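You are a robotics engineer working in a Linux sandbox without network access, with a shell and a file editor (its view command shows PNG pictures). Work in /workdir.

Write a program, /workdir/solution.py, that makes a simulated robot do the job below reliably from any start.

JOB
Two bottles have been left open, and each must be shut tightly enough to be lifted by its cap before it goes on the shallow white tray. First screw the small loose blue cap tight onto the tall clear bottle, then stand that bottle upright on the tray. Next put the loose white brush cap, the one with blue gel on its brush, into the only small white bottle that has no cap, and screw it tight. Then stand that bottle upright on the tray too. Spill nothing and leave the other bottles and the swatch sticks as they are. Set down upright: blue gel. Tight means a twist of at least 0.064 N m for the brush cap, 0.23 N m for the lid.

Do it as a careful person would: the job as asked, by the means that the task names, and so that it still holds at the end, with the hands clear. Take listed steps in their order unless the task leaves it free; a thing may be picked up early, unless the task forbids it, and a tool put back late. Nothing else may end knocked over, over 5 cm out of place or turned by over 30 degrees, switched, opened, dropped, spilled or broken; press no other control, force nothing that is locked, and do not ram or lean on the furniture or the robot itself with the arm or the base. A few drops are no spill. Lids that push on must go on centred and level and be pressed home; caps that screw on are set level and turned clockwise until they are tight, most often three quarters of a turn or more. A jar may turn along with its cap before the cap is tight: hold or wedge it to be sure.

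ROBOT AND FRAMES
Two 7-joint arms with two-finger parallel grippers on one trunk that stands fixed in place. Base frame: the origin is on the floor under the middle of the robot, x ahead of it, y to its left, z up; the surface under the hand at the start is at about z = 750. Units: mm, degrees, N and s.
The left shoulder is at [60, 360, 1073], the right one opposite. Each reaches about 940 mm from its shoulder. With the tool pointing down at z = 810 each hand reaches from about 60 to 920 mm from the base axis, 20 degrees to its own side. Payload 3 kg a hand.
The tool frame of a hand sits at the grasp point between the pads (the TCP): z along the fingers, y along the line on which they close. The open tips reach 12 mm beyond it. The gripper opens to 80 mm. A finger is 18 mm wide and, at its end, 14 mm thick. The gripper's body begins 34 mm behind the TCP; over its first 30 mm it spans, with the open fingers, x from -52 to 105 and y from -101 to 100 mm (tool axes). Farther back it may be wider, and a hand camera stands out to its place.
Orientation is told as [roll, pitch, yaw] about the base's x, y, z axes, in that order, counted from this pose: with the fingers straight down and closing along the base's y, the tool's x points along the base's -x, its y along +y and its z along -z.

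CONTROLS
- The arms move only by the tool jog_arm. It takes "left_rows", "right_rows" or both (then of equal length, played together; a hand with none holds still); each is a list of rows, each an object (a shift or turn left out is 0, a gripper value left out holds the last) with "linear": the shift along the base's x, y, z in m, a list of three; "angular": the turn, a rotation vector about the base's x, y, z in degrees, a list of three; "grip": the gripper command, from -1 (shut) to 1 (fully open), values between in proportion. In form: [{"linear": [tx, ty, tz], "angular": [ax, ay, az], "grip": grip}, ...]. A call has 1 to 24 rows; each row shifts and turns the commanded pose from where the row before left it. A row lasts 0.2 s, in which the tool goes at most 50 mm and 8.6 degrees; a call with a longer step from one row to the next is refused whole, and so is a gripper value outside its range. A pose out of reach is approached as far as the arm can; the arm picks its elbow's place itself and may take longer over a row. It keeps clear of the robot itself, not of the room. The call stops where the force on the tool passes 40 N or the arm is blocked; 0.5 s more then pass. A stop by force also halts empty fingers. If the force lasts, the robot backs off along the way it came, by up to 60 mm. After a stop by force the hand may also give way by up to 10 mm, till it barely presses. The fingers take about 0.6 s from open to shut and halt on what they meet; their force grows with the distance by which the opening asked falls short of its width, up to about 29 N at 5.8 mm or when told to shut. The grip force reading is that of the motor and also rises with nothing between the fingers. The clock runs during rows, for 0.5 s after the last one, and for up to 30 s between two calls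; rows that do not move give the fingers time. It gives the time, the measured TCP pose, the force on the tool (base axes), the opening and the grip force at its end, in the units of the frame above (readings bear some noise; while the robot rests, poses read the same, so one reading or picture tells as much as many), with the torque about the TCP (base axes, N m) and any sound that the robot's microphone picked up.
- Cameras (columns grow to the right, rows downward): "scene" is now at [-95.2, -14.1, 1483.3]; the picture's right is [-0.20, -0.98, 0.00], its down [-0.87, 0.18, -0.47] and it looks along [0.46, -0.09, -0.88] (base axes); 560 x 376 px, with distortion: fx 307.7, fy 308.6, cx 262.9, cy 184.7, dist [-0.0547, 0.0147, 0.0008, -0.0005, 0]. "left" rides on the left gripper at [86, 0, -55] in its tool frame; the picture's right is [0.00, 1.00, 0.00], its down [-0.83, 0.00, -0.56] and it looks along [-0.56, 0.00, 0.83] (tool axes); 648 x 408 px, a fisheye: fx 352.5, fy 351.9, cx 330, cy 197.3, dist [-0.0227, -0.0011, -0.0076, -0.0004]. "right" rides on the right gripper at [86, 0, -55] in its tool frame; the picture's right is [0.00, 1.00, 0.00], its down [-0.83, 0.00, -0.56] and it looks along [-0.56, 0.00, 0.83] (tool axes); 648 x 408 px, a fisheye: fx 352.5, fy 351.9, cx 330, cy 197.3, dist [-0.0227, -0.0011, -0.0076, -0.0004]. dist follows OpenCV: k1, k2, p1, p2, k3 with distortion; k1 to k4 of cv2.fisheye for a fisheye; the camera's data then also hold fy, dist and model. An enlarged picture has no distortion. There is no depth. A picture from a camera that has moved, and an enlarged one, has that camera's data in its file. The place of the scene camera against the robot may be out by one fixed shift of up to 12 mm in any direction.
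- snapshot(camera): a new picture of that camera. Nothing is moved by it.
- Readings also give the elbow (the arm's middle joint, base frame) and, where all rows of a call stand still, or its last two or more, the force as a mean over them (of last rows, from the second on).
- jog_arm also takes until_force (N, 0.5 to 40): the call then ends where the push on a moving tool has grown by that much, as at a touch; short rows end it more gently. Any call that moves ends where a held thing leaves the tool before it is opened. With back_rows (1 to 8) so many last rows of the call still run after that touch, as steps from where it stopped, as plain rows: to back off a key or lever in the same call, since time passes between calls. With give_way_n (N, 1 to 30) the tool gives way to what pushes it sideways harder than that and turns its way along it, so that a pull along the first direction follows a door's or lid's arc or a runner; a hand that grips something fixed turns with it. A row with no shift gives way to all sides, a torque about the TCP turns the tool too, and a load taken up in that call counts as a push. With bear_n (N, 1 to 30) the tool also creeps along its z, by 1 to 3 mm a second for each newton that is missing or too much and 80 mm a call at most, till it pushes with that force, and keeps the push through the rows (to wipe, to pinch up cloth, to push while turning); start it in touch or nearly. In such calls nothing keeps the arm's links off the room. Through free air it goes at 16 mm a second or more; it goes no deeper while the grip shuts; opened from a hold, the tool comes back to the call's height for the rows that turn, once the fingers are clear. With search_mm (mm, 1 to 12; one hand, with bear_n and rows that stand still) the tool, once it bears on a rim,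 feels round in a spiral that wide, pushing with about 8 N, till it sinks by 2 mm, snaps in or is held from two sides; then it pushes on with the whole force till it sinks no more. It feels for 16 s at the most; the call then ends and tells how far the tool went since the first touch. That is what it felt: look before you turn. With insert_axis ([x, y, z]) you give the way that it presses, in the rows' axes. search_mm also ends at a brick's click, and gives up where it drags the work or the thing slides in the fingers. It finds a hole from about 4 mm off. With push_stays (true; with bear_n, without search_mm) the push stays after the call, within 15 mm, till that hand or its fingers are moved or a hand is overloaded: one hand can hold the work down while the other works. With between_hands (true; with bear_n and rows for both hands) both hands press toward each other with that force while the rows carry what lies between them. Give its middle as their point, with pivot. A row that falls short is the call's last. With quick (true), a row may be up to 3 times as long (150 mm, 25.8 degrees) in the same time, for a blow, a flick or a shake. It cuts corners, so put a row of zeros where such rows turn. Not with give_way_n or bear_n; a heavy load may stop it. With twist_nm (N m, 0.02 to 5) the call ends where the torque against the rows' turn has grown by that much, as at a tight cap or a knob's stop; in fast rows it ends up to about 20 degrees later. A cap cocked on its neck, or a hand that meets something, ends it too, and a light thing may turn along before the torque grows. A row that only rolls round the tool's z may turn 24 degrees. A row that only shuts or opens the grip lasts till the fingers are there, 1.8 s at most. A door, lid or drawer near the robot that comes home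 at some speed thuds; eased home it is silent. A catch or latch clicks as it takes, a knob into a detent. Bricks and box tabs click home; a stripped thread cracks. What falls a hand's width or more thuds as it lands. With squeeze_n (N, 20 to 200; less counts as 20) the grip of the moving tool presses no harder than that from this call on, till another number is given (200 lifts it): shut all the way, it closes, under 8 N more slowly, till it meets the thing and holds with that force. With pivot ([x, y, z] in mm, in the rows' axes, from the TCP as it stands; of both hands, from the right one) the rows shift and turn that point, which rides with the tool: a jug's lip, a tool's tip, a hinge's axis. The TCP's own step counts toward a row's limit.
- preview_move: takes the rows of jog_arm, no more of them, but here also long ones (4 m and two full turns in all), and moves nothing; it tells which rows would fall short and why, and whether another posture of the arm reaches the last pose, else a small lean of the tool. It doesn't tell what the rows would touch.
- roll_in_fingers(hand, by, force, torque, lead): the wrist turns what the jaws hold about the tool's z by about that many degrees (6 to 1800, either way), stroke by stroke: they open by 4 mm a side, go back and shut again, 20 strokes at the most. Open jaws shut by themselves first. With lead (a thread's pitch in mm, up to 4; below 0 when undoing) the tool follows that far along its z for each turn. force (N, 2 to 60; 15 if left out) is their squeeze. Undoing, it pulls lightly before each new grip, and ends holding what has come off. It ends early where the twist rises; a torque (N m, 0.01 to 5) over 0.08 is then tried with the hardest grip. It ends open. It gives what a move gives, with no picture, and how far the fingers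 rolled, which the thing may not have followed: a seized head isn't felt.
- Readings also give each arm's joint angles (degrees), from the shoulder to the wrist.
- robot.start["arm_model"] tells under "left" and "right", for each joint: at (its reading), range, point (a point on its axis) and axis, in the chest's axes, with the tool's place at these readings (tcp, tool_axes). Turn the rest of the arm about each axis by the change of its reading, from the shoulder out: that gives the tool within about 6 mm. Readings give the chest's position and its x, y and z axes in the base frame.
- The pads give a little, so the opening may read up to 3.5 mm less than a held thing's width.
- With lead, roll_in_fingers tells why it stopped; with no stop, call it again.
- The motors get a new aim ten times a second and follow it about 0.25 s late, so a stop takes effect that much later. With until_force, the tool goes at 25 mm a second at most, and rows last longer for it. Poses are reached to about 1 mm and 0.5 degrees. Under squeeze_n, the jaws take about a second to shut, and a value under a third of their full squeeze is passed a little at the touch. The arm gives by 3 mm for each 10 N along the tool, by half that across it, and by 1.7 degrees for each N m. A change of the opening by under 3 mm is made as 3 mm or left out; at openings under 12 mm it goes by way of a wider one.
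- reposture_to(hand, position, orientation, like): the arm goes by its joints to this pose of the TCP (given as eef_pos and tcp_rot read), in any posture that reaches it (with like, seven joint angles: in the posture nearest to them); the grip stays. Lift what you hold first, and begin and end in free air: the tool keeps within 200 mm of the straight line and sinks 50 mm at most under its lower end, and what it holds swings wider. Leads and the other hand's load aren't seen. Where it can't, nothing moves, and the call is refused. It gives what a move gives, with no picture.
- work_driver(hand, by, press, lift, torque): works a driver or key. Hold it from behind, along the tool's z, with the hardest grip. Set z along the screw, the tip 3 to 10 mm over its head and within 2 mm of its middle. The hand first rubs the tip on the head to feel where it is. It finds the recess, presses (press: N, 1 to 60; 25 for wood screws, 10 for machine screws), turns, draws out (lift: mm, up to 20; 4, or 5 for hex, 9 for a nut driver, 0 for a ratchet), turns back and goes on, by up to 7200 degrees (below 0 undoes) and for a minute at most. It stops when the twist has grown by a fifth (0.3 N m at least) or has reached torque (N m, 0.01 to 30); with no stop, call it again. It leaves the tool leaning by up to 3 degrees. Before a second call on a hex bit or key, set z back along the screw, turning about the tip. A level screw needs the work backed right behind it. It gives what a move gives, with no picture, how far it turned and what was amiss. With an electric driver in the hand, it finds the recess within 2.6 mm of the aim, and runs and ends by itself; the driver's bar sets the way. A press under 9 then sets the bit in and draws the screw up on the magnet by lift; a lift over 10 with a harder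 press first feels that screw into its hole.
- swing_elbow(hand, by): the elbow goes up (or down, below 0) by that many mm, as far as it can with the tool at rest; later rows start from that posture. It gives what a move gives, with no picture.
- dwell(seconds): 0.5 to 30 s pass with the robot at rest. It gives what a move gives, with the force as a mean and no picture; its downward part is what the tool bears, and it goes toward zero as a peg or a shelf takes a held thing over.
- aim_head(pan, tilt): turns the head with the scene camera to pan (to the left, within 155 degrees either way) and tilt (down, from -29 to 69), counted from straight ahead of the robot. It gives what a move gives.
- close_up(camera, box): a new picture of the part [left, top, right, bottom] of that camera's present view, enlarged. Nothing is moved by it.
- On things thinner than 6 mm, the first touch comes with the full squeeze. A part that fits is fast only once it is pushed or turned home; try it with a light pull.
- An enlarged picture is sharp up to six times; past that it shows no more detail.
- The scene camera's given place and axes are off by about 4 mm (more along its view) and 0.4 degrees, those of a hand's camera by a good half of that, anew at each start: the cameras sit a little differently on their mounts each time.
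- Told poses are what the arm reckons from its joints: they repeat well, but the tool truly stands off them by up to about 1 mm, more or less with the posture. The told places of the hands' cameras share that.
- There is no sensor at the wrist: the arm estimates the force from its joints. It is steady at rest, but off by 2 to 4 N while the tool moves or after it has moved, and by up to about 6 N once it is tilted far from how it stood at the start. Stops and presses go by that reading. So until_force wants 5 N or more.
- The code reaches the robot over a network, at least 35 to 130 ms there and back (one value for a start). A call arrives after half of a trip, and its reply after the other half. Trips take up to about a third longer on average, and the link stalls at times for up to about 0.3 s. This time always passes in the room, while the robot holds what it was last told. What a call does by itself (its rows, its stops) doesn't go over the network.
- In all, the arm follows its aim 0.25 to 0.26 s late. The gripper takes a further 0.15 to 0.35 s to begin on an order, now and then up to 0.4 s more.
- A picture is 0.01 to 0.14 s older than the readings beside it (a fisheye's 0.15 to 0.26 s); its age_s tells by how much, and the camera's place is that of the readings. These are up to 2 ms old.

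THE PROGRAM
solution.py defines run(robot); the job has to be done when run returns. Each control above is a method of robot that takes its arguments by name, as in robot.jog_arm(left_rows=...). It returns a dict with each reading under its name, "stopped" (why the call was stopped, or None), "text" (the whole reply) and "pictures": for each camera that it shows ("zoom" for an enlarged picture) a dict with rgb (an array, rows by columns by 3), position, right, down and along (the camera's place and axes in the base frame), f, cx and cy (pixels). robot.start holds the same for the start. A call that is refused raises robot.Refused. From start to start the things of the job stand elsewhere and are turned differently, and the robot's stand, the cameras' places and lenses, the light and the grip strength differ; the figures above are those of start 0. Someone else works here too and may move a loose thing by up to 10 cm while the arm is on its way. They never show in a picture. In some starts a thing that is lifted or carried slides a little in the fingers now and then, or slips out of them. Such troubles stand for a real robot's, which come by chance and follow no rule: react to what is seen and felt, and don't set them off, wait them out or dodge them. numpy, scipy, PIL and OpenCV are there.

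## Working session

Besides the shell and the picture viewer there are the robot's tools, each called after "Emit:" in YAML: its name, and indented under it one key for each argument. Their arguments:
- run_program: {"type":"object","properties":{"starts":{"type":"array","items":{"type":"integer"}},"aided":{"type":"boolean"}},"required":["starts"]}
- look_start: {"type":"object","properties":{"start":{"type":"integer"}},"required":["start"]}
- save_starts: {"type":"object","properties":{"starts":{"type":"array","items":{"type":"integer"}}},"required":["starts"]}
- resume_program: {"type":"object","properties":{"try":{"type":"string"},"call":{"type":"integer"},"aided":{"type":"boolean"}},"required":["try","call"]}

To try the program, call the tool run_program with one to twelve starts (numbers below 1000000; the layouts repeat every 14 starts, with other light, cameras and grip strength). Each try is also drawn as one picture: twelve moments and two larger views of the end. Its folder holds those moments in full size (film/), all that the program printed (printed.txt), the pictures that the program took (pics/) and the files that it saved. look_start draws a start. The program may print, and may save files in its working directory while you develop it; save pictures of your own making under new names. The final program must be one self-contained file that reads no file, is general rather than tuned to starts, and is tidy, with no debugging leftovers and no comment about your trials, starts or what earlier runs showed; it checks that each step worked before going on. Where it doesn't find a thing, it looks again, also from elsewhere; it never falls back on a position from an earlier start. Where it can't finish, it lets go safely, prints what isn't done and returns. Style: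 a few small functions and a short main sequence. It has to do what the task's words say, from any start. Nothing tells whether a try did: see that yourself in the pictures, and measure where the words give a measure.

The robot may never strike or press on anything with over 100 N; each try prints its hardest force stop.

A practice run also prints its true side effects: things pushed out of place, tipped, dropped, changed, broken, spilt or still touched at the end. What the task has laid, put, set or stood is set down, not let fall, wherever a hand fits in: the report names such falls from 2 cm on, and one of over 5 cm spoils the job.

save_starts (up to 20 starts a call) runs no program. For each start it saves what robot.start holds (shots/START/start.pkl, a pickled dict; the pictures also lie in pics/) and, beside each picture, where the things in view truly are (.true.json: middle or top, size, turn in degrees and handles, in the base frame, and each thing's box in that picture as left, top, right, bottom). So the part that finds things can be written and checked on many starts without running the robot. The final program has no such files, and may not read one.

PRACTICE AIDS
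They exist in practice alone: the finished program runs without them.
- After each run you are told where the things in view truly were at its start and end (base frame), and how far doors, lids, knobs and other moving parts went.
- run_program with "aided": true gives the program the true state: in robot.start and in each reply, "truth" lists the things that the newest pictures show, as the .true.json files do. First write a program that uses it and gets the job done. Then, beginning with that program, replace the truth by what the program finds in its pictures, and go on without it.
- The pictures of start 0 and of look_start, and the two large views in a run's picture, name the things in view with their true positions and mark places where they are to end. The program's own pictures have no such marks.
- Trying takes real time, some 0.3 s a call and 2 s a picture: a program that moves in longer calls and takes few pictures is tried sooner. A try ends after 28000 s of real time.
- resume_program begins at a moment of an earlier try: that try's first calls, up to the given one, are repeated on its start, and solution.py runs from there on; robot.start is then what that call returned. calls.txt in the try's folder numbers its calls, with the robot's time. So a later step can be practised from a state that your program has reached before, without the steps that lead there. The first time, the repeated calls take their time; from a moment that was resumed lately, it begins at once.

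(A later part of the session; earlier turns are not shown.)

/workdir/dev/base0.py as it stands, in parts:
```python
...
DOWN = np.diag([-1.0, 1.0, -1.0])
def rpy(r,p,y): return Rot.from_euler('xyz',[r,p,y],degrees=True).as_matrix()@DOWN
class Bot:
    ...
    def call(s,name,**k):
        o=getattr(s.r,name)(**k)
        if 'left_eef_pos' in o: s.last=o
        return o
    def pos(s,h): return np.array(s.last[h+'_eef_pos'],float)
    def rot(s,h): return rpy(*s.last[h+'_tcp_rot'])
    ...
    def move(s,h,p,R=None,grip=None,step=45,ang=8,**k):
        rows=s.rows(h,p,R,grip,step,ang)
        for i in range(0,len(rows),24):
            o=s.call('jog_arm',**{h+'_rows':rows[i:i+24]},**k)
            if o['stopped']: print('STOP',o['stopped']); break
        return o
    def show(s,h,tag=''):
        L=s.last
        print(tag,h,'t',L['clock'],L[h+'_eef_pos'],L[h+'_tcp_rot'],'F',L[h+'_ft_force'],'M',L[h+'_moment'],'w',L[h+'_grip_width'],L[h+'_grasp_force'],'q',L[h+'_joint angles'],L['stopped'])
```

```bash
cd /workdir; ls -R runs/003_start0; cat runs/003_start0/calls.txt | cut -c1-200; grep -v "^\[{'name" runs/003_start0/printed.txt | cut -c1-700 | grep -v -E "^(left|right)_|^chest|^head"
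```

```text
runs/003_start0:
calls.txt
film
film.png
pics
printed.txt
solution.py

runs/003_start0/film:
00_0s.png
01_0s.png
02_0s.png
03_6s.png
04_6s.png
05_6s.png
06_6s.png
07_6s.png
08_6s.png
09_7s.png
10_7s.png
11_7s.png

runs/003_start0/pics:
000_left.json
000_left.png
000_right.json
000_right.png
000_scene.json
000_scene.png
002_left.json
002_left.png
003_zoom.json
003_zoom.png
005_left.json
005_left.png
006_zoom.json
006_zoom.png
009_left.json
009_left.png
010_zoom.json
010_zoom.png
011_zoom.json
011_zoom.png
012_zoom.json
012_zoom.png
1 1.8 s jog_arm
2 1.9 s snapshot
3 2.1 s close_up
4 3.7 s jog_arm
5 3.8 s snapshot
6 3.9 s close_up
7 6.0 s jog_arm
8 6.1 s snapshot
9 6.2 s close_up
10 6.4 s close_up
11 6.5 s close_up
12 6.6 s preview_move
clock: 1.8
left joints allow a turn about the tool's z of: [250.0, -140.0]
['stopped', 'text', 'clock', 'left_eef_pos', 'left_tcp_rot', 'left_ft_force', 'left_moment', 'left_grip_width', 'left_grasp_force', 'left_joint angles', 'left_elbow', 'right_eef_pos', 'right_tcp_rot', 'right_ft_force', 'right_moment', 'right_grip_width', 'right_grasp_force', 'right_joint angles', 'right_elbow', "left joints allow a turn about the tool's z of", 'chest position', 'chest axes', 'head pan, tilt', 'truth', 'pictures'] []
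taken ['stopped', 'text', 'taken', 'truth', 'pictures']
2.84 times; it has an f, cx and cy of its own {'position': array([553.4, 260. , 954. ]), 'right': array([-7.e-04,  1.e+00, -0.e+00]), 'down': array([8.279e-01, 6.000e-04, 5.608e-01]), 'along': array([ 5.608e-01,  4.000e-04, -8.279e-01]), 'f': 1001.6, 'cx': 323.8, 'cy': 578.2, 'age_s': 0.183, 'rgb': (648, 648, 3)}
3.46 times; it has an f, cx and cy of its own {'position': array([ -95.2,  -14.1, 1483.3]), 'right': array([-0.1997, -0.9799,  0.    ]), 'down': array([-0.8668,  0.1767, -0.4664]), 'along': array([ 0.457 , -0.0931, -0.8846]), 'f': 1063.6, 'cx': 465.6, 'cy': 309.2, 'age_s': 0.052, 'rgb': (375, 560, 3)}
{'stopped': None, 'text': 'every row is in reach', 'every row is in reach': '', 'truth': [{'name': 'cleanser refill bottle', 'centre': [369.0, 104.0, 824.0], 'size': [56.0, 56.0, 148.0], 'yaw': 104.0, 'tilt': 0, 'foot_top_z': [750.0, 898.0]}, {'name': 'white swatch tray', 'centre': [385.0, -39.0, 756.0], 'size': [190.0, 150.0, 12.0], 'yaw': 3.0, 'tilt': 0, 'foot_top_z': [750.0, 762.0]}, {'name': 'blue gel bottle', 'centre': [704.0, 261.0, 777.0], 'size': [33.0, 33.0, 52.0], 'yaw': -4.0, 'tilt': 0, 'foot_top_z': [751.0, 804.0]}, {'name': 'lid', 'centre': [400.0, 180.0, 758.0], 'size': [28.0, 28.0, 16.0], 'yaw': -90.0, 'tilt': 0, 'foot_top_z': [750.0, 766.0]}, {'name': 'pink swatch stick', 'ce
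```

```bash
cd /workdir; cat > dev/mont.py <<'EOF'
import sys
from PIL import Image
def mont(out,files,cols=3,scale=1.0):
    ims=[Image.open(f).convert('RGB') if isinstance(f,str) else Image.fromarray(f) for f in files]
    ims=[i.resize((int(i.width*scale),int(i.height*scale)),Image.LANCZOS) for i in ims]
    w=max(i.width for i in ims)
    rows=[ims[k:k+cols] for k in range(0,len(ims),cols)]
    W=Image.new('RGB',(w*min(cols,len(ims)),sum(max(i.height for i in r) for r in rows)))
    y=0
    for r in rows:
        for k,i in enumerate(r): W.paste(i,(k*w,y))
        y+=max(i.height for i in r)
    W.save(out)
if __name__=='__main__': mont(sys.argv[1],sys.argv[4:],int(sys.argv[2]),float(sys.argv[3]))
EOF
P=runs/003_start0/pics; python3 dev/mont.py v/a.png 3 1 $P/002_left.png $P/005_left.png $P/009_left.png $P/003_zoom.png $P/006_zoom.png $P/010_zoom.png $P/011_zoom.png $P/012_zoom.png
```

```text
(no output)
```

View /workdir/v/a.png

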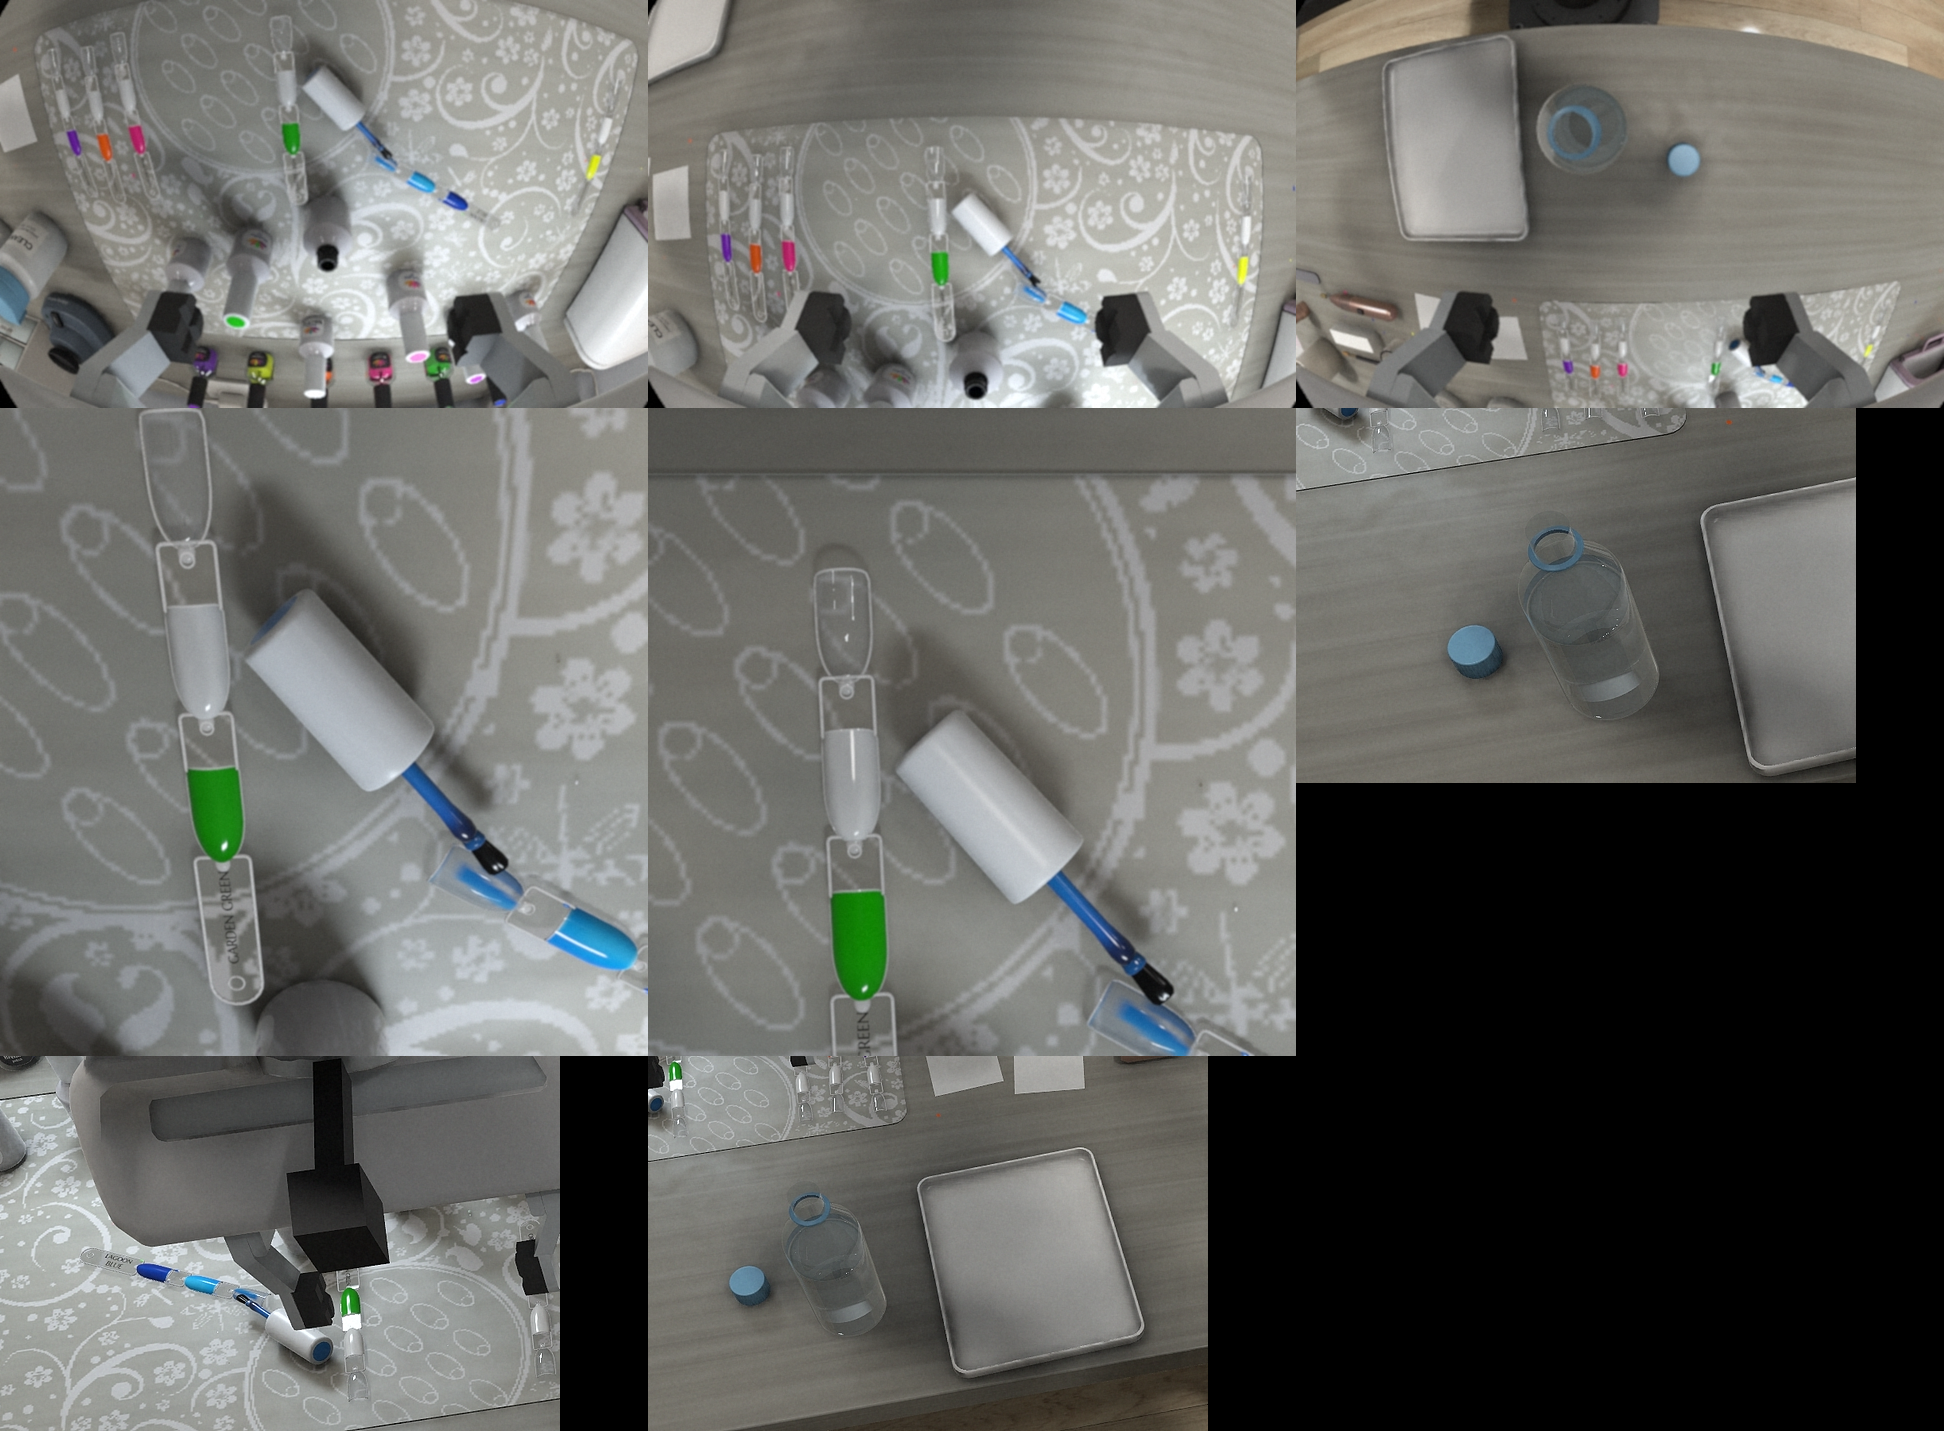

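View /workdir/runs/003_start0/film.png

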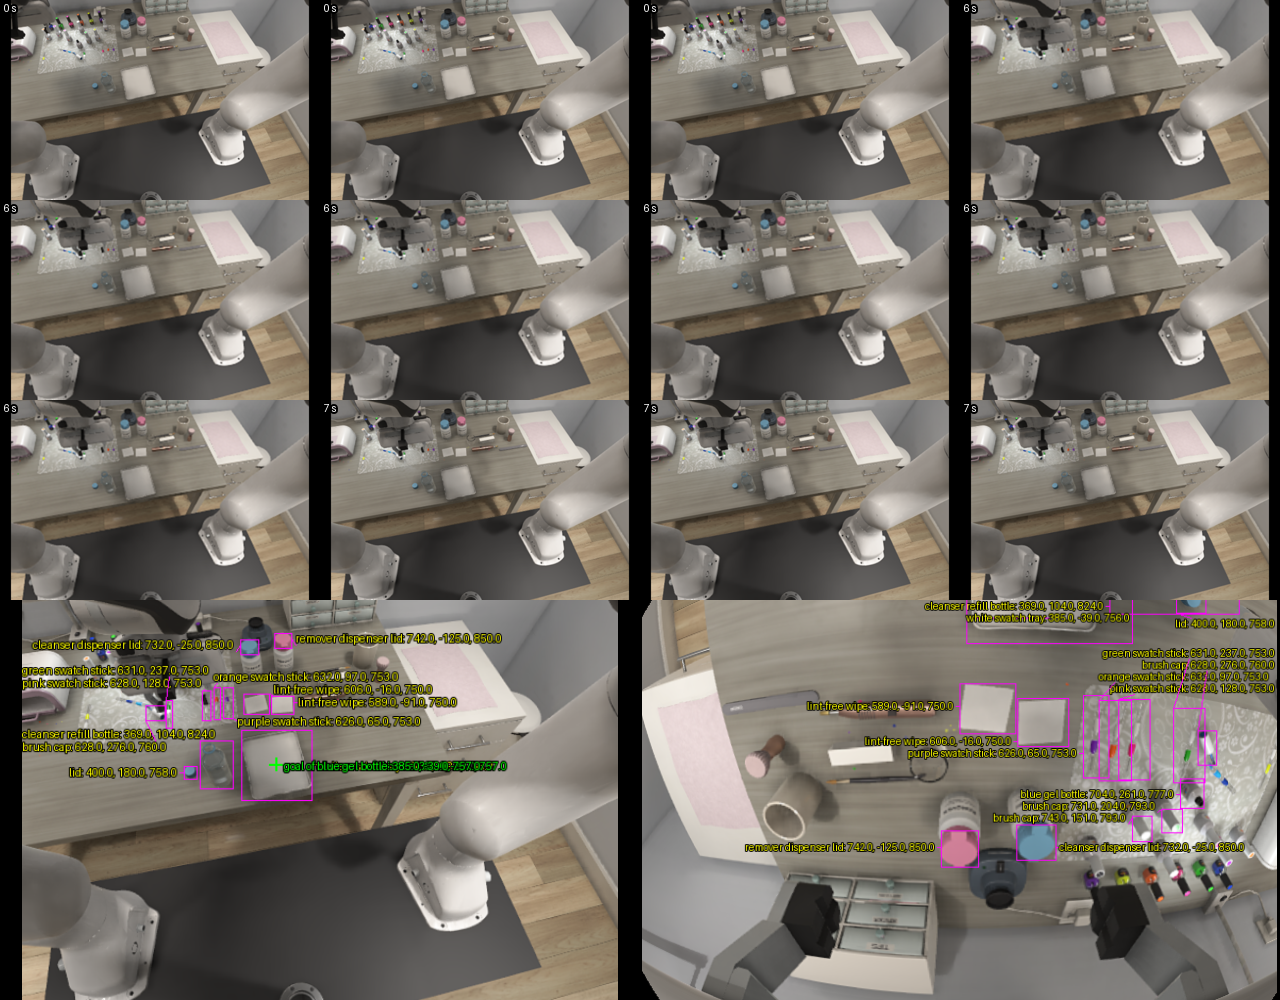

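```bash
cd /workdir; cat dev/base0.py > solution.py; cat >> solution.py <<'EOF'
def side(az,down):
    a,d=np.radians([az,down])
    z=np.array([np.cos(a)*np.cos(d),np.sin(a)*np.cos(d),-np.sin(d)])
    x=np.array([np.cos(a)*np.sin(d),np.sin(a)*np.sin(d),np.cos(d)])
    return np.c_[x,np.cross(z,x),z]
def run(robot):
    b=Bot(robot)
    for az in (30,60,90,120):
      for flip in (0,1):
        R=side(az,0)
        if flip: R=R@np.diag([-1,-1,1])
        o=b.call('preview_move',right_rows=b.rows('right',[369,-50,830+100*flip],R,step=100,ang=20)); print(az,flip,o['text'])
    try:
        o=b.call('reposture_to',hand='right',position=[369,-100,900],orientation=list(Rot.from_matrix(side(90,0)@DOWN.T).as_euler('xyz',degrees=True)))
        print(o['text'])
    except robot.Refused as e: print(e)
    o=b.call('snapshot',camera='scene')
    o=b.call('close_up',camera='scene',box=[220,70,380,200])
    b.move('left',[369,70,1000],rpy(0,-35,-90)); b.show('left')
    o=b.call('snapshot',camera='left')
    o=b.call('close_up',camera='left',box=[120,250,280,408])
    b.move('left',[469,370,1100],rpy(0,0,0)); b.show('left')
    b.move('right',[369,-20,830],side(90,0)); b.show('right')
    o=b.call('snapshot',camera='right')
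    o=b.call('snapshot',camera='scene')
    b.move('left',[600,261,860],rpy(0,-25,0)); b.show('left')
    o=b.call('snapshot',camera='left')
    o=b.call('close_up',camera='left',box=[260,100,400,240])
EOF
```

```text
(no output)
```

Emit:
run_program:
  starts: [0]

```text
start 0: the program ran to its end; ended at 15 s after 21 calls; force stops 0; side effects: none; picture: runs/004_start0/film.png
truly, at the start (base frame, mm): cleanser refill bottle middle [369.0, 104.0, 824.0], turned 104.0 degrees; white swatch tray middle [385.0, -39.0, 756.0], turned 3.0 degrees; blue gel bottle middle [704.0, 261.0, 777.0], turned -4.0 degrees; lid middle [400.0, 180.0, 758.0], turned -90.0 degrees; brush cap middle [628.0, 276.0, 760.0], turned -47.0 degrees; remover dispenser lid middle [742.0, -125.0, 850.0], turned to 0.0 degrees (shut 0.0, open 125.0); green swatch stick middle [631.0, 237.0, 753.0], turned -177.0 degrees; cleanser dispenser lid middle [732.0, -25.0, 850.0], turned to 0.0 degrees (shut 0.0, open 125.0); drill switch middle [585.0, -209.0, 773.0], slid to 0.0 (shut 0.0, open 7.0); lint-free wipe middle [589.0, -91.0, 750.0], its own corners [[561.0, -56.0, 750.0], [555.0, -118.0, 751.0], [617.0, -126.0, 750.0], [623.0, -64.0, 751.0]], 100% lying open; brush cap middle [731.0, 204.0, 793.0], turned -117.0 degrees; blue swatch stick middle [686.0, 342.0, 753.0], turned -119.0 degrees; nail drill middle [585.0, -220.0, 760.0], turned -90.0 degrees; glass brush dish middle [655.0, -165.0, 768.0], turned -90.0 degrees; yellow swatch stick middle [645.0, 476.0, 753.0], turned 179.0 degrees; pink swatch stick middle [628.0, 128.0, 753.0], turned -179.0 degrees
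truly, at the end (base frame, mm): cleanser refill bottle middle [369.0, 104.0, 824.0], turned 104.0 degrees; white swatch tray middle [385.0, -39.0, 756.0], turned 3.0 degrees; blue gel bottle middle [704.0, 261.0, 777.0], turned -4.0 degrees; brush cap middle [628.0, 276.0, 760.0], turned -47.0 degrees; green swatch stick middle [631.0, 237.0, 753.0], turned -177.0 degrees; brush cap middle [731.0, 204.0, 793.0], turned -117.0 degrees; flowered work mat middle [708.0, 270.0, 751.0], turned -90.0 degrees; blue swatch stick middle [686.0, 342.0, 753.0], turned -119.0 degrees; green gel bottle middle [731.0, 204.0, 777.0], turned -117.0 degrees; pink swatch stick middle [628.0, 128.0, 753.0], turned -179.0 degrees; brush cap middle [743.0, 151.0, 793.0], turned -50.0 degrees; brush cap middle [775.0, 326.0, 793.0], turned -102.0 degrees; orange swatch stick middle [632.0, 97.0, 753.0], turned 178.0 degrees; yellow gel bottle middle [743.0, 151.0, 777.0], turned -50.0 degrees; pink gel bottle middle [775.0, 326.0, 777.0], turned -102.0 degrees; lid middle [400.0, 180.0, 758.0], turned -90.0 degrees
truly, parts that move: remover dispenser lid turns from 0 (shut) to 125 (open) degrees: 0 at the start, 0 to 0 on the way, 0 at the end; cleanser dispenser lid turns from 0 (shut) to 125 (open) degrees: 0 at the start, 0 to 0 on the way, 0 at the end; drill switch slides from 0 (shut) to 7 (open) mm: 0 at the start, 0 to 0 on the way, 0 at the end; drill bit turns from 0 (shut) to 360 (open) degrees: -0 at the start, -0 to -0 on the way, -0 at the end
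30 0 every row is in reach
30 1 right hand would fall short: row 5 (row 5: joint 5, 7 at its end (1 is at the shoulder); short by 45.0 mm and 17.0 degrees; another posture of the arm reaches the last pose)
60 0 every row is in reach
60 1 every row is in reach
90 0 every row is in reach
90 1 every row is in reach
120 0 every row is in reach
120 1 every row is in reach
<frozen runpy>:88: UserWarning: Gimbal lock detected. Setting third angle to zero since it is not possible to uniquely determine all angles.
clock: 4.0
left_eef_pos: [471.1, 312.4, 1069.0]
left_tcp_rot: [0.0, 0.0, 0.0]
left_ft_force: [-0.3, -0.3, 0.1]
left_moment: [0.18, 0.04, -0.06]
left_grip_width: 80.1
left_grasp_force: 0.1
left_joint angles: [3.1, -23.1, 3.3, 143.0, 1.5, 60.1, 5.4]
left_elbow: [10.9, 358.0, 1396.0]
right_eef_pos: [369.4, -100.3, 899.8]
right_tcp_rot: [163.7, 90.0, 73.8]
right_ft_force: [-0.6, 1.9, -1.0]
right_moment: [0.03, 0.38, -0.1]
right_grip_width: 80.1
right_grasp_force: 0.0
right_joint angles: [-33.2, 21.3, 41.1, 155.7, 94.1, 75.7, 6.7]
right_elbow: [234.2, -409.0, 1345.1]
chest position: [0.1, 0.1, 1072.8]
chest axes: [[1.0, -0.0001, -0.0001], [0.0001, 1.0, 0.0], [0.0001, 0.0, 1.0]]
head pan, tilt: [-11.5, 62.2]
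 left t 7.3 [369.3, 70.5, 999.3] [0.1, -34.7, -89.9] F [0.3, -2.3, 2.0] M [0.56, 0.19, -0.19] w 80.1 0.1 q [58.6, -23.1, -19.6, 159.4, 45.3, 26.7, -89.3] None
 left t 10.6 [467.6, 370.5, 1100.6] [-0.3, -0.3, 0.4] F [-0.7, -2.1, 1.2] M [0.09, -0.01, -0.04] w 80.1 0.0 q [-1.1, -25.9, -0.5, 140.7, 0.1, 64.9, -1.2] None
 right t 11.8 [369.4, -19.7, 828.9] [164.3, 90.0, 74.2] F [-2.0, 1.0, -0.5] M [-0.01, 0.21, -0.3] w 80.1 0.2 q [-20.4, 42.2, 39.0, 144.4, 101.6, 65.5, -4.5] None
 left t 14.2 [600.8, 260.4, 859.9] [0.2, -24.7, -0.3] F [-1.0, -2.2, 1.1] M [0.45, 0.2, 0.06] w 80.1 0.0 q [18.8, 19.1, -14.2, 138.9, -41.3, -2.8, 47.8] None
```

```bash
cd /workdir; P=runs/004_start0/pics; python3 dev/mont.py v/a.png 3 1 $(ls $P/*.png | grep -v 000_)
```

```text
(no output)
```

View /workdir/v/a.png

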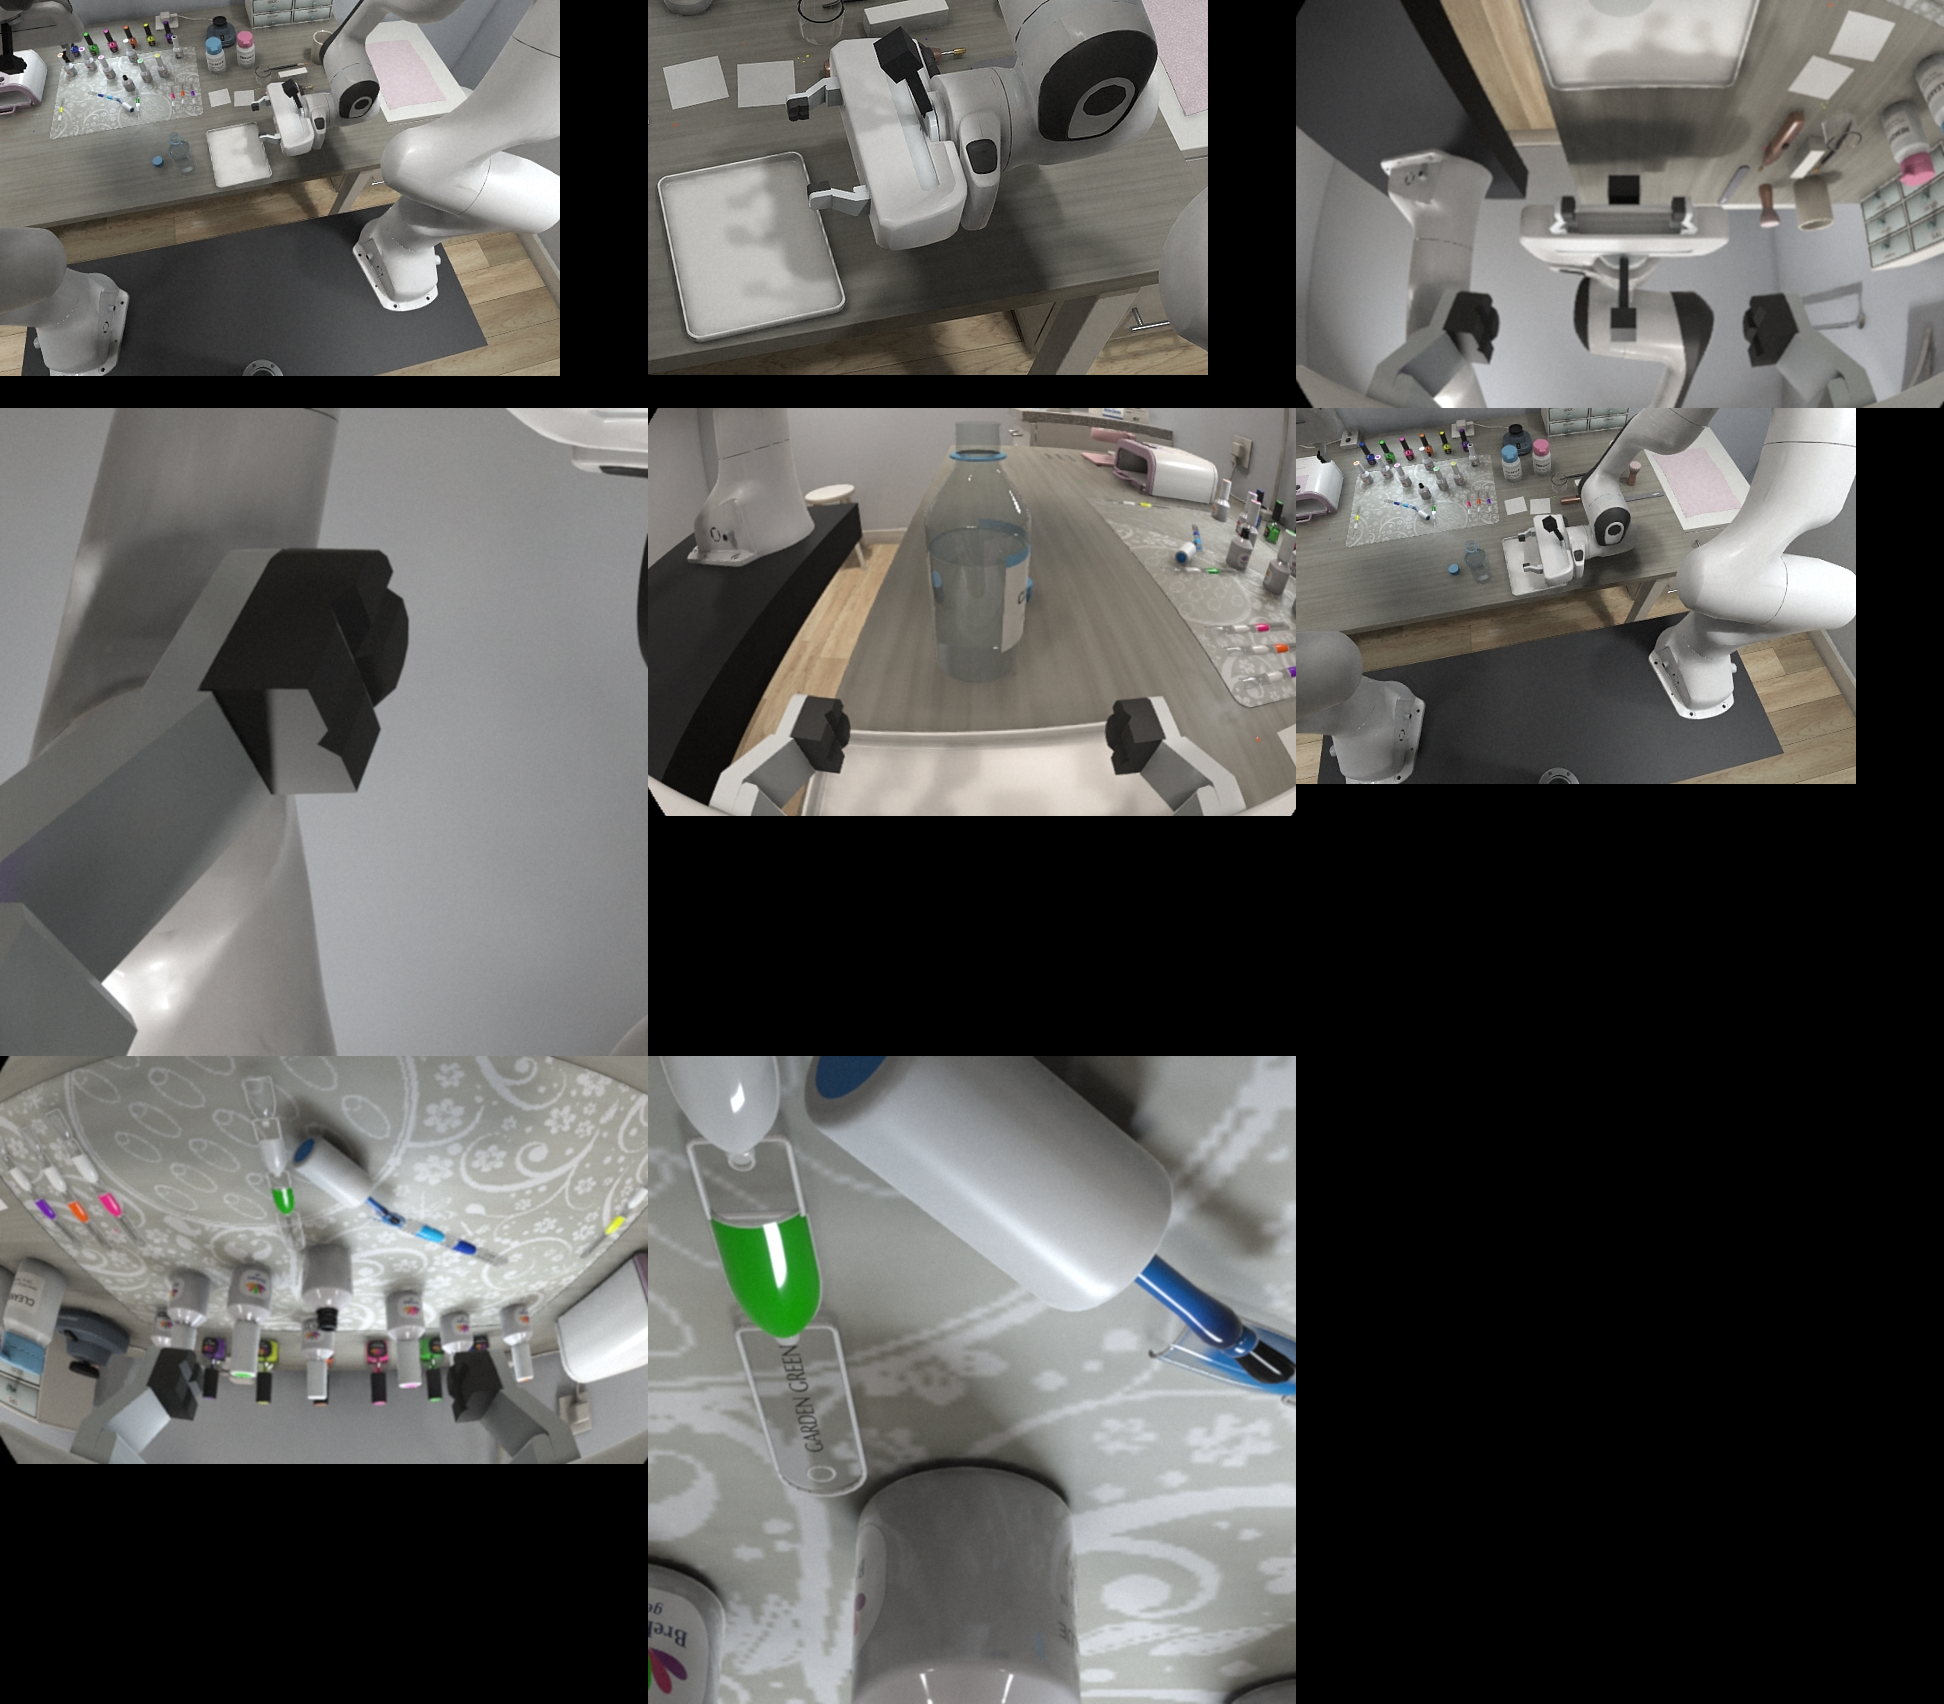

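```bash
cd /workdir; cat >> dev/base0.py <<'EOF'
    def fine(s,h,p,R,**k):
        s.move(h,p,R,**k)
        for _ in range(3):
            e=np.linalg.norm(s.pos(h)-p); a=np.degrees(Rot.from_matrix(R@s.rot(h).T).magnitude())
            if e<0.3 and a<0.2: break
            s.move(h,p,R)
    def grip(s,h,w,**k):
        return s.call('jog_arm',**{h+'_rows':[{'grip':w/40-1}]},**k)
    def tr(s,name,near=None):
        c=[t for t in s.last.get('truth',[]) if t['name']==name]
        if near is not None: c.sort(key=lambda t:np.linalg.norm(np.array(t['centre'])[:2]-np.array(near)[:2]))
        return c[0] if c else None
    def ts(s,*names,near=None):
        o=''
        for n in names:
            t=s.tr(n,near)
            o+=' | %s %s'%(n[:5],None if t is None else (t['centre'],t['yaw'],t['tilt'],{k:v for k,v in t.items() if k not in('name','centre','yaw','tilt','size','foot_top_z','box')}))
        return o
    def brief(s,h,tag=''):
        L=s.last
        print(L['clock'],L[h+'_eef_pos'],L[h+'_tcp_rot'],'F',L[h+'_ft_force'],'M',L[h+'_moment'],'w',L[h+'_grip_width'],L[h+'_grasp_force'],L['stopped'],{k:v for k,v in L.items() if k not in s.r.start and 'allow' not in k},tag)
def side(az,down):
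    a,d=np.radians([az,down])
    z=np.array([np.cos(a)*np.cos(d),np.sin(a)*np.cos(d),-np.sin(d)])
    x=np.array([np.cos(a)*np.sin(d),np.sin(a)*np.sin(d),np.cos(d)])
    return np.c_[x,np.cross(z,x),z]
EOF
cat dev/base0.py > solution.py; cat >> solution.py <<'EOF'
def run(robot):
    b=Bot(robot)
    B=np.array([451,18.]); L=np.array([400,180.])
    N=('lid','cleanser refill bottle')
    R=side(70,0)
    b.move('right',np.r_[B,950]-R[:,2]*120,R); b.show('right')
    b.fine('right',np.r_[B,820]-R[:,2]*90,R); b.show('right')
    b.call('snapshot',camera='right')
    b.fine('right',np.r_[B,820],R,step=20); b.show('right')
    b.grip('right',0); b.brief('right',b.ts(*N))
    b.fine('left',np.r_[L,950],rpy(0,0,110)); b.show('left')
    print(b.last["left joints allow a turn about the tool's z of"])
    b.call('snapshot',camera='left')
    b.fine('left',np.r_[L,950],rpy(0,0,-70)); b.show('left')
    b.fine('left',np.r_[L,790],rpy(0,0,-70),grip=0.2); b.show('left')
    b.call('snapshot',camera='left')
    b.fine('left',np.r_[L,765],rpy(0,0,-70),step=10); b.brief('left',b.ts(*N))
    b.grip('left',0); b.brief('left',b.ts(*N))
    b.fine('left',np.r_[L,930],rpy(0,0,-70)); b.brief('left',b.ts(*N))
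    b.move('left',np.r_[L,930],rpy(0,0,20))
    b.fine('left',np.r_[B,925],rpy(0,0,80)); b.brief('left',b.ts(*N)); b.show('left')
    b.call('snapshot',camera='left')
    b.call('snapshot',camera='scene')
    b.call('snapshot',camera='right')
    b.call('snapshot',camera='left')
    b.move('left',np.r_[B,895],step=2,until_force=6); b.brief('left',b.ts(*N))
    for i in range(5):
        b.call('dwell',seconds=0.5); b.brief('left')
    for k in range(3):
      for i in range(10):
        o=b.call('jog_arm',left_rows=[{'angular':[0,0,-6]}]*5,bear_n=5,twist_nm=0.35); b.brief('left',b.ts(*N))
        if o['stopped']: break
      if o['stopped']: break
      b.grip('left',45)
      b.call('jog_arm',left_rows=[{'angular':[0,0,20]}]*15)
      b.grip('left',0)
    print(o['text'])
    for i in range(3):
        b.call('dwell',seconds=1); b.brief('left',b.ts(*N))
    b.call('snapshot',camera='left')
    b.grip('left',45); b.brief('left',b.ts(*N))
    b.call('dwell',seconds=1); b.brief('left',b.ts(*N))
EOF
```

```text
(no output)
```

Emit:
run_program:
  starts: [1]
  aided: true

```text
start 1: the program ran to its end; ended at 94 s after 69 calls; force stops 0; side effects: cleanser bottle is still touched; picture: runs/005_start1/film.png
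truly, at the start (base frame, mm): cleanser refill bottle middle [451.0, 18.0, 824.0], turned 153.0 degrees; white swatch tray middle [374.0, -210.0, 756.0], turned -143.0 degrees; blue gel bottle middle [704.0, 261.0, 777.0], turned -4.0 degrees; brush cap middle [628.0, 276.0, 760.0], turned -47.0 degrees; lid middle [400.0, 180.0, 758.0], turned -90.0 degrees; remover dispenser lid middle [742.0, -125.0, 850.0], turned to 0.0 degrees (shut 0.0, open 125.0); green swatch stick middle [631.0, 237.0, 753.0], turned -177.0 degrees; drill switch middle [585.0, -209.0, 773.0], slid to 0.0 (shut 0.0, open 7.0); blue swatch stick middle [686.0, 342.0, 753.0], turned -119.0 degrees; cleanser dispenser lid middle [732.0, -25.0, 850.0], turned to 0.0 degrees (shut 0.0, open 125.0); yellow swatch stick middle [645.0, 476.0, 753.0], turned 179.0 degrees; nail drill middle [585.0, -220.0, 760.0], turned -90.0 degrees; brush cap middle [731.0, 204.0, 793.0], turned -117.0 degrees; glass brush dish middle [655.0, -165.0, 768.0], turned -90.0 degrees; buffing block middle [645.0, -260.0, 762.0], turned -86.0 degrees; drill bit middle [585.0, -305.0, 760.0], turned to -0.0 degrees (shut 0.0, open 360.0)
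truly, at the end (base frame, mm): cleanser refill bottle middle [451.0, 18.0, 824.0], turned 151.0 degrees; white swatch tray middle [374.0, -210.0, 756.0], turned -143.0 degrees; blue gel bottle middle [704.0, 261.0, 777.0], turned -4.0 degrees; lid middle [451.0, 18.0, 894.0], turned 117.0 degrees; lint-free wipe middle [606.0, -16.0, 750.0], its own corners [[572.0, 13.0, 750.0], [578.0, -49.0, 750.0], [640.0, -45.0, 750.0], [634.0, 17.0, 750.0]], 100% lying open; purple swatch stick middle [626.0, 65.0, 753.0], turned -178.0 degrees; lint-free wipe middle [589.0, -91.0, 750.0], its own corners [[561.0, -56.0, 750.0], [555.0, -118.0, 751.0], [617.0, -126.0, 750.0], [623.0, -64.0, 751.0]], 100% lying open; orange swatch stick middle [632.0, 97.0, 753.0], turned 178.0 degrees; pink swatch stick middle [628.0, 128.0, 753.0], turned -179.0 degrees; drill switch middle [585.0, -209.0, 773.0], slid to 0.0 (shut 0.0, open 7.0); nail drill middle [585.0, -220.0, 760.0], turned -90.0 degrees; glass brush dish middle [655.0, -165.0, 768.0], turned -90.0 degrees; cleanser dispenser lid middle [732.0, -25.0, 850.0], turned to 0.0 degrees (shut 0.0, open 125.0); green swatch stick middle [631.0, 237.0, 753.0], turned -177.0 degrees; cleanser dispenser middle [735.0, -25.0, 800.0], turned -90.0 degrees; brush cap middle [744.0, 151.0, 793.0], turned -50.0 degrees
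truly, parts that move: remover dispenser lid turns from 0 (shut) to 125 (open) degrees: 0 at the start, 0 to 0 on the way, 0 at the end; drill switch slides from 0 (shut) to 7 (open) mm: 0 at the start, 0 to 0 on the way, 0 at the end; cleanser dispenser lid turns from 0 (shut) to 125 (open) degrees: 0 at the start, 0 to 0 on the way, 0 at the end; drill bit turns from 0 (shut) to 360 (open) degrees: -0 at the start, -0 to -0 on the way, -0 at the end
 now the measured one {'stopped in row 2 (left hand)': 'the torque grew by the amount asked; the commanded pose is now the measured one'}  | lid ([451.0, 19.0, 894.0], 118.0, 0, {}) | clean ([451.0, 18.0, 824.0], 152.0, 0, {})
clock: 86.2
left_eef_pos: [451.5, 18.1, 899.1]
left_tcp_rot: [-0.1, -0.2, 77.7]
left_ft_force: [-1.0, -0.7, 0.9]
left_moment: [-0.04, -0.23, 0.01]
left_grip_width: 26.6
left_grasp_force: 42.4
left_joint angles: [-62.2, -48.1, 100.8, 128.7, 59.1, 58.0, 80.0]
left_elbow: [17.0, 105.0, 1273.1]
right_eef_pos: [450.7, 18.2, 820.0]
right_tcp_rot: [-1.5, 89.8, -111.6]
right_ft_force: [2.3, -0.8, -1.7]
right_moment: [0.43, -0.33, 0.6]
right_grip_width: 52.6
right_grasp_force: 41.3
right_joint angles: [20.2, 35.7, 9.1, 139.2, 137.4, 82.2, -0.2]
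right_elbow: [291.1, -260.8, 1282.0]
left joints allow a turn about the tool's z of: [320.0, -40.0]
chest position: [0.2, 0.2, 1072.9]
chest axes: [[1.0, 0.0, -0.0002], [0.0, 1.0, -0.0001], [0.0002, 0.0001, 1.0]]
head pan, tilt: [-15.5, 50.9]
stopped in row 2 (left hand): the torque grew by the amount asked; the commanded pose is now the measured one
87.9 [451.3, 18.1, 899.1] [-0.2, -0.2, 77.6] F [-1.1, -0.2, 1.0] M [0.01, -0.27, 0.0] w 26.6 43.0 None {'left_mean force': [-1.07, -0.2, 0.91], 'right_mean force': [1.21, -1.53, -1.7]}  | lid ([451.0, 18.0, 894.0], 118.0, 0, {}) | clean ([451.0, 18.0, 824.0], 152.0, 0, {})
89.5 [451.3, 18.1, 899.1] [-0.2, -0.2, 77.6] F [-0.9, -0.3, 0.8] M [0.02, -0.26, -0.01] w 26.6 42.8 None {'left_mean force': [-0.91, -0.23, 0.89], 'right_mean force': [1.05, -1.49, -1.76]}  | lid ([451.0, 18.0, 894.0], 118.0, 0, {}) | clean ([451.0, 18.0, 824.0], 152.0, 0, {})
91.2 [451.3, 18.1, 899.1] [-0.2, -0.2, 77.6] F [-0.9, -0.2, 1.0] M [0.01, -0.25, 0.0] w 26.6 42.3 None {'left_mean force': [-0.9, -0.22, 0.89], 'right_mean force': [1.04, -1.49, -1.78]}  | lid ([451.0, 18.0, 894.0], 118.0, 0, {}) | clean ([451.0, 18.0, 824.0], 152.0, 0, {})
92.5 [451.3, 18.0, 899.1] [-0.2, -0.2, 78.1] F [-0.4, -0.2, 0.6] M [-0.08, -0.22, 0.3] w 44.6 0.1 None {'left_mean force': [-0.59, -0.28, 0.67], 'right_mean force': [1.34, -1.6, -1.36]}  | lid ([451.0, 18.0, 894.0], 117.0, 0, {}) | clean ([451.0, 18.0, 824.0], 151.0, 0, {})
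94.2 [451.3, 18.1, 899.1] [-0.2, -0.2, 78.1] F [-0.3, -0.3, 0.7] M [-0.06, -0.21, 0.3] w 44.6 0.1 None {'left_mean force': [-0.43, -0.28, 0.68], 'right_mean force': [1.86, -1.89, -1.08]}  | lid ([451.0, 18.0, 894.0], 117.0, 0, {}) | clean ([451.0, 18.0, 824.0], 151.0, 0, {})
```

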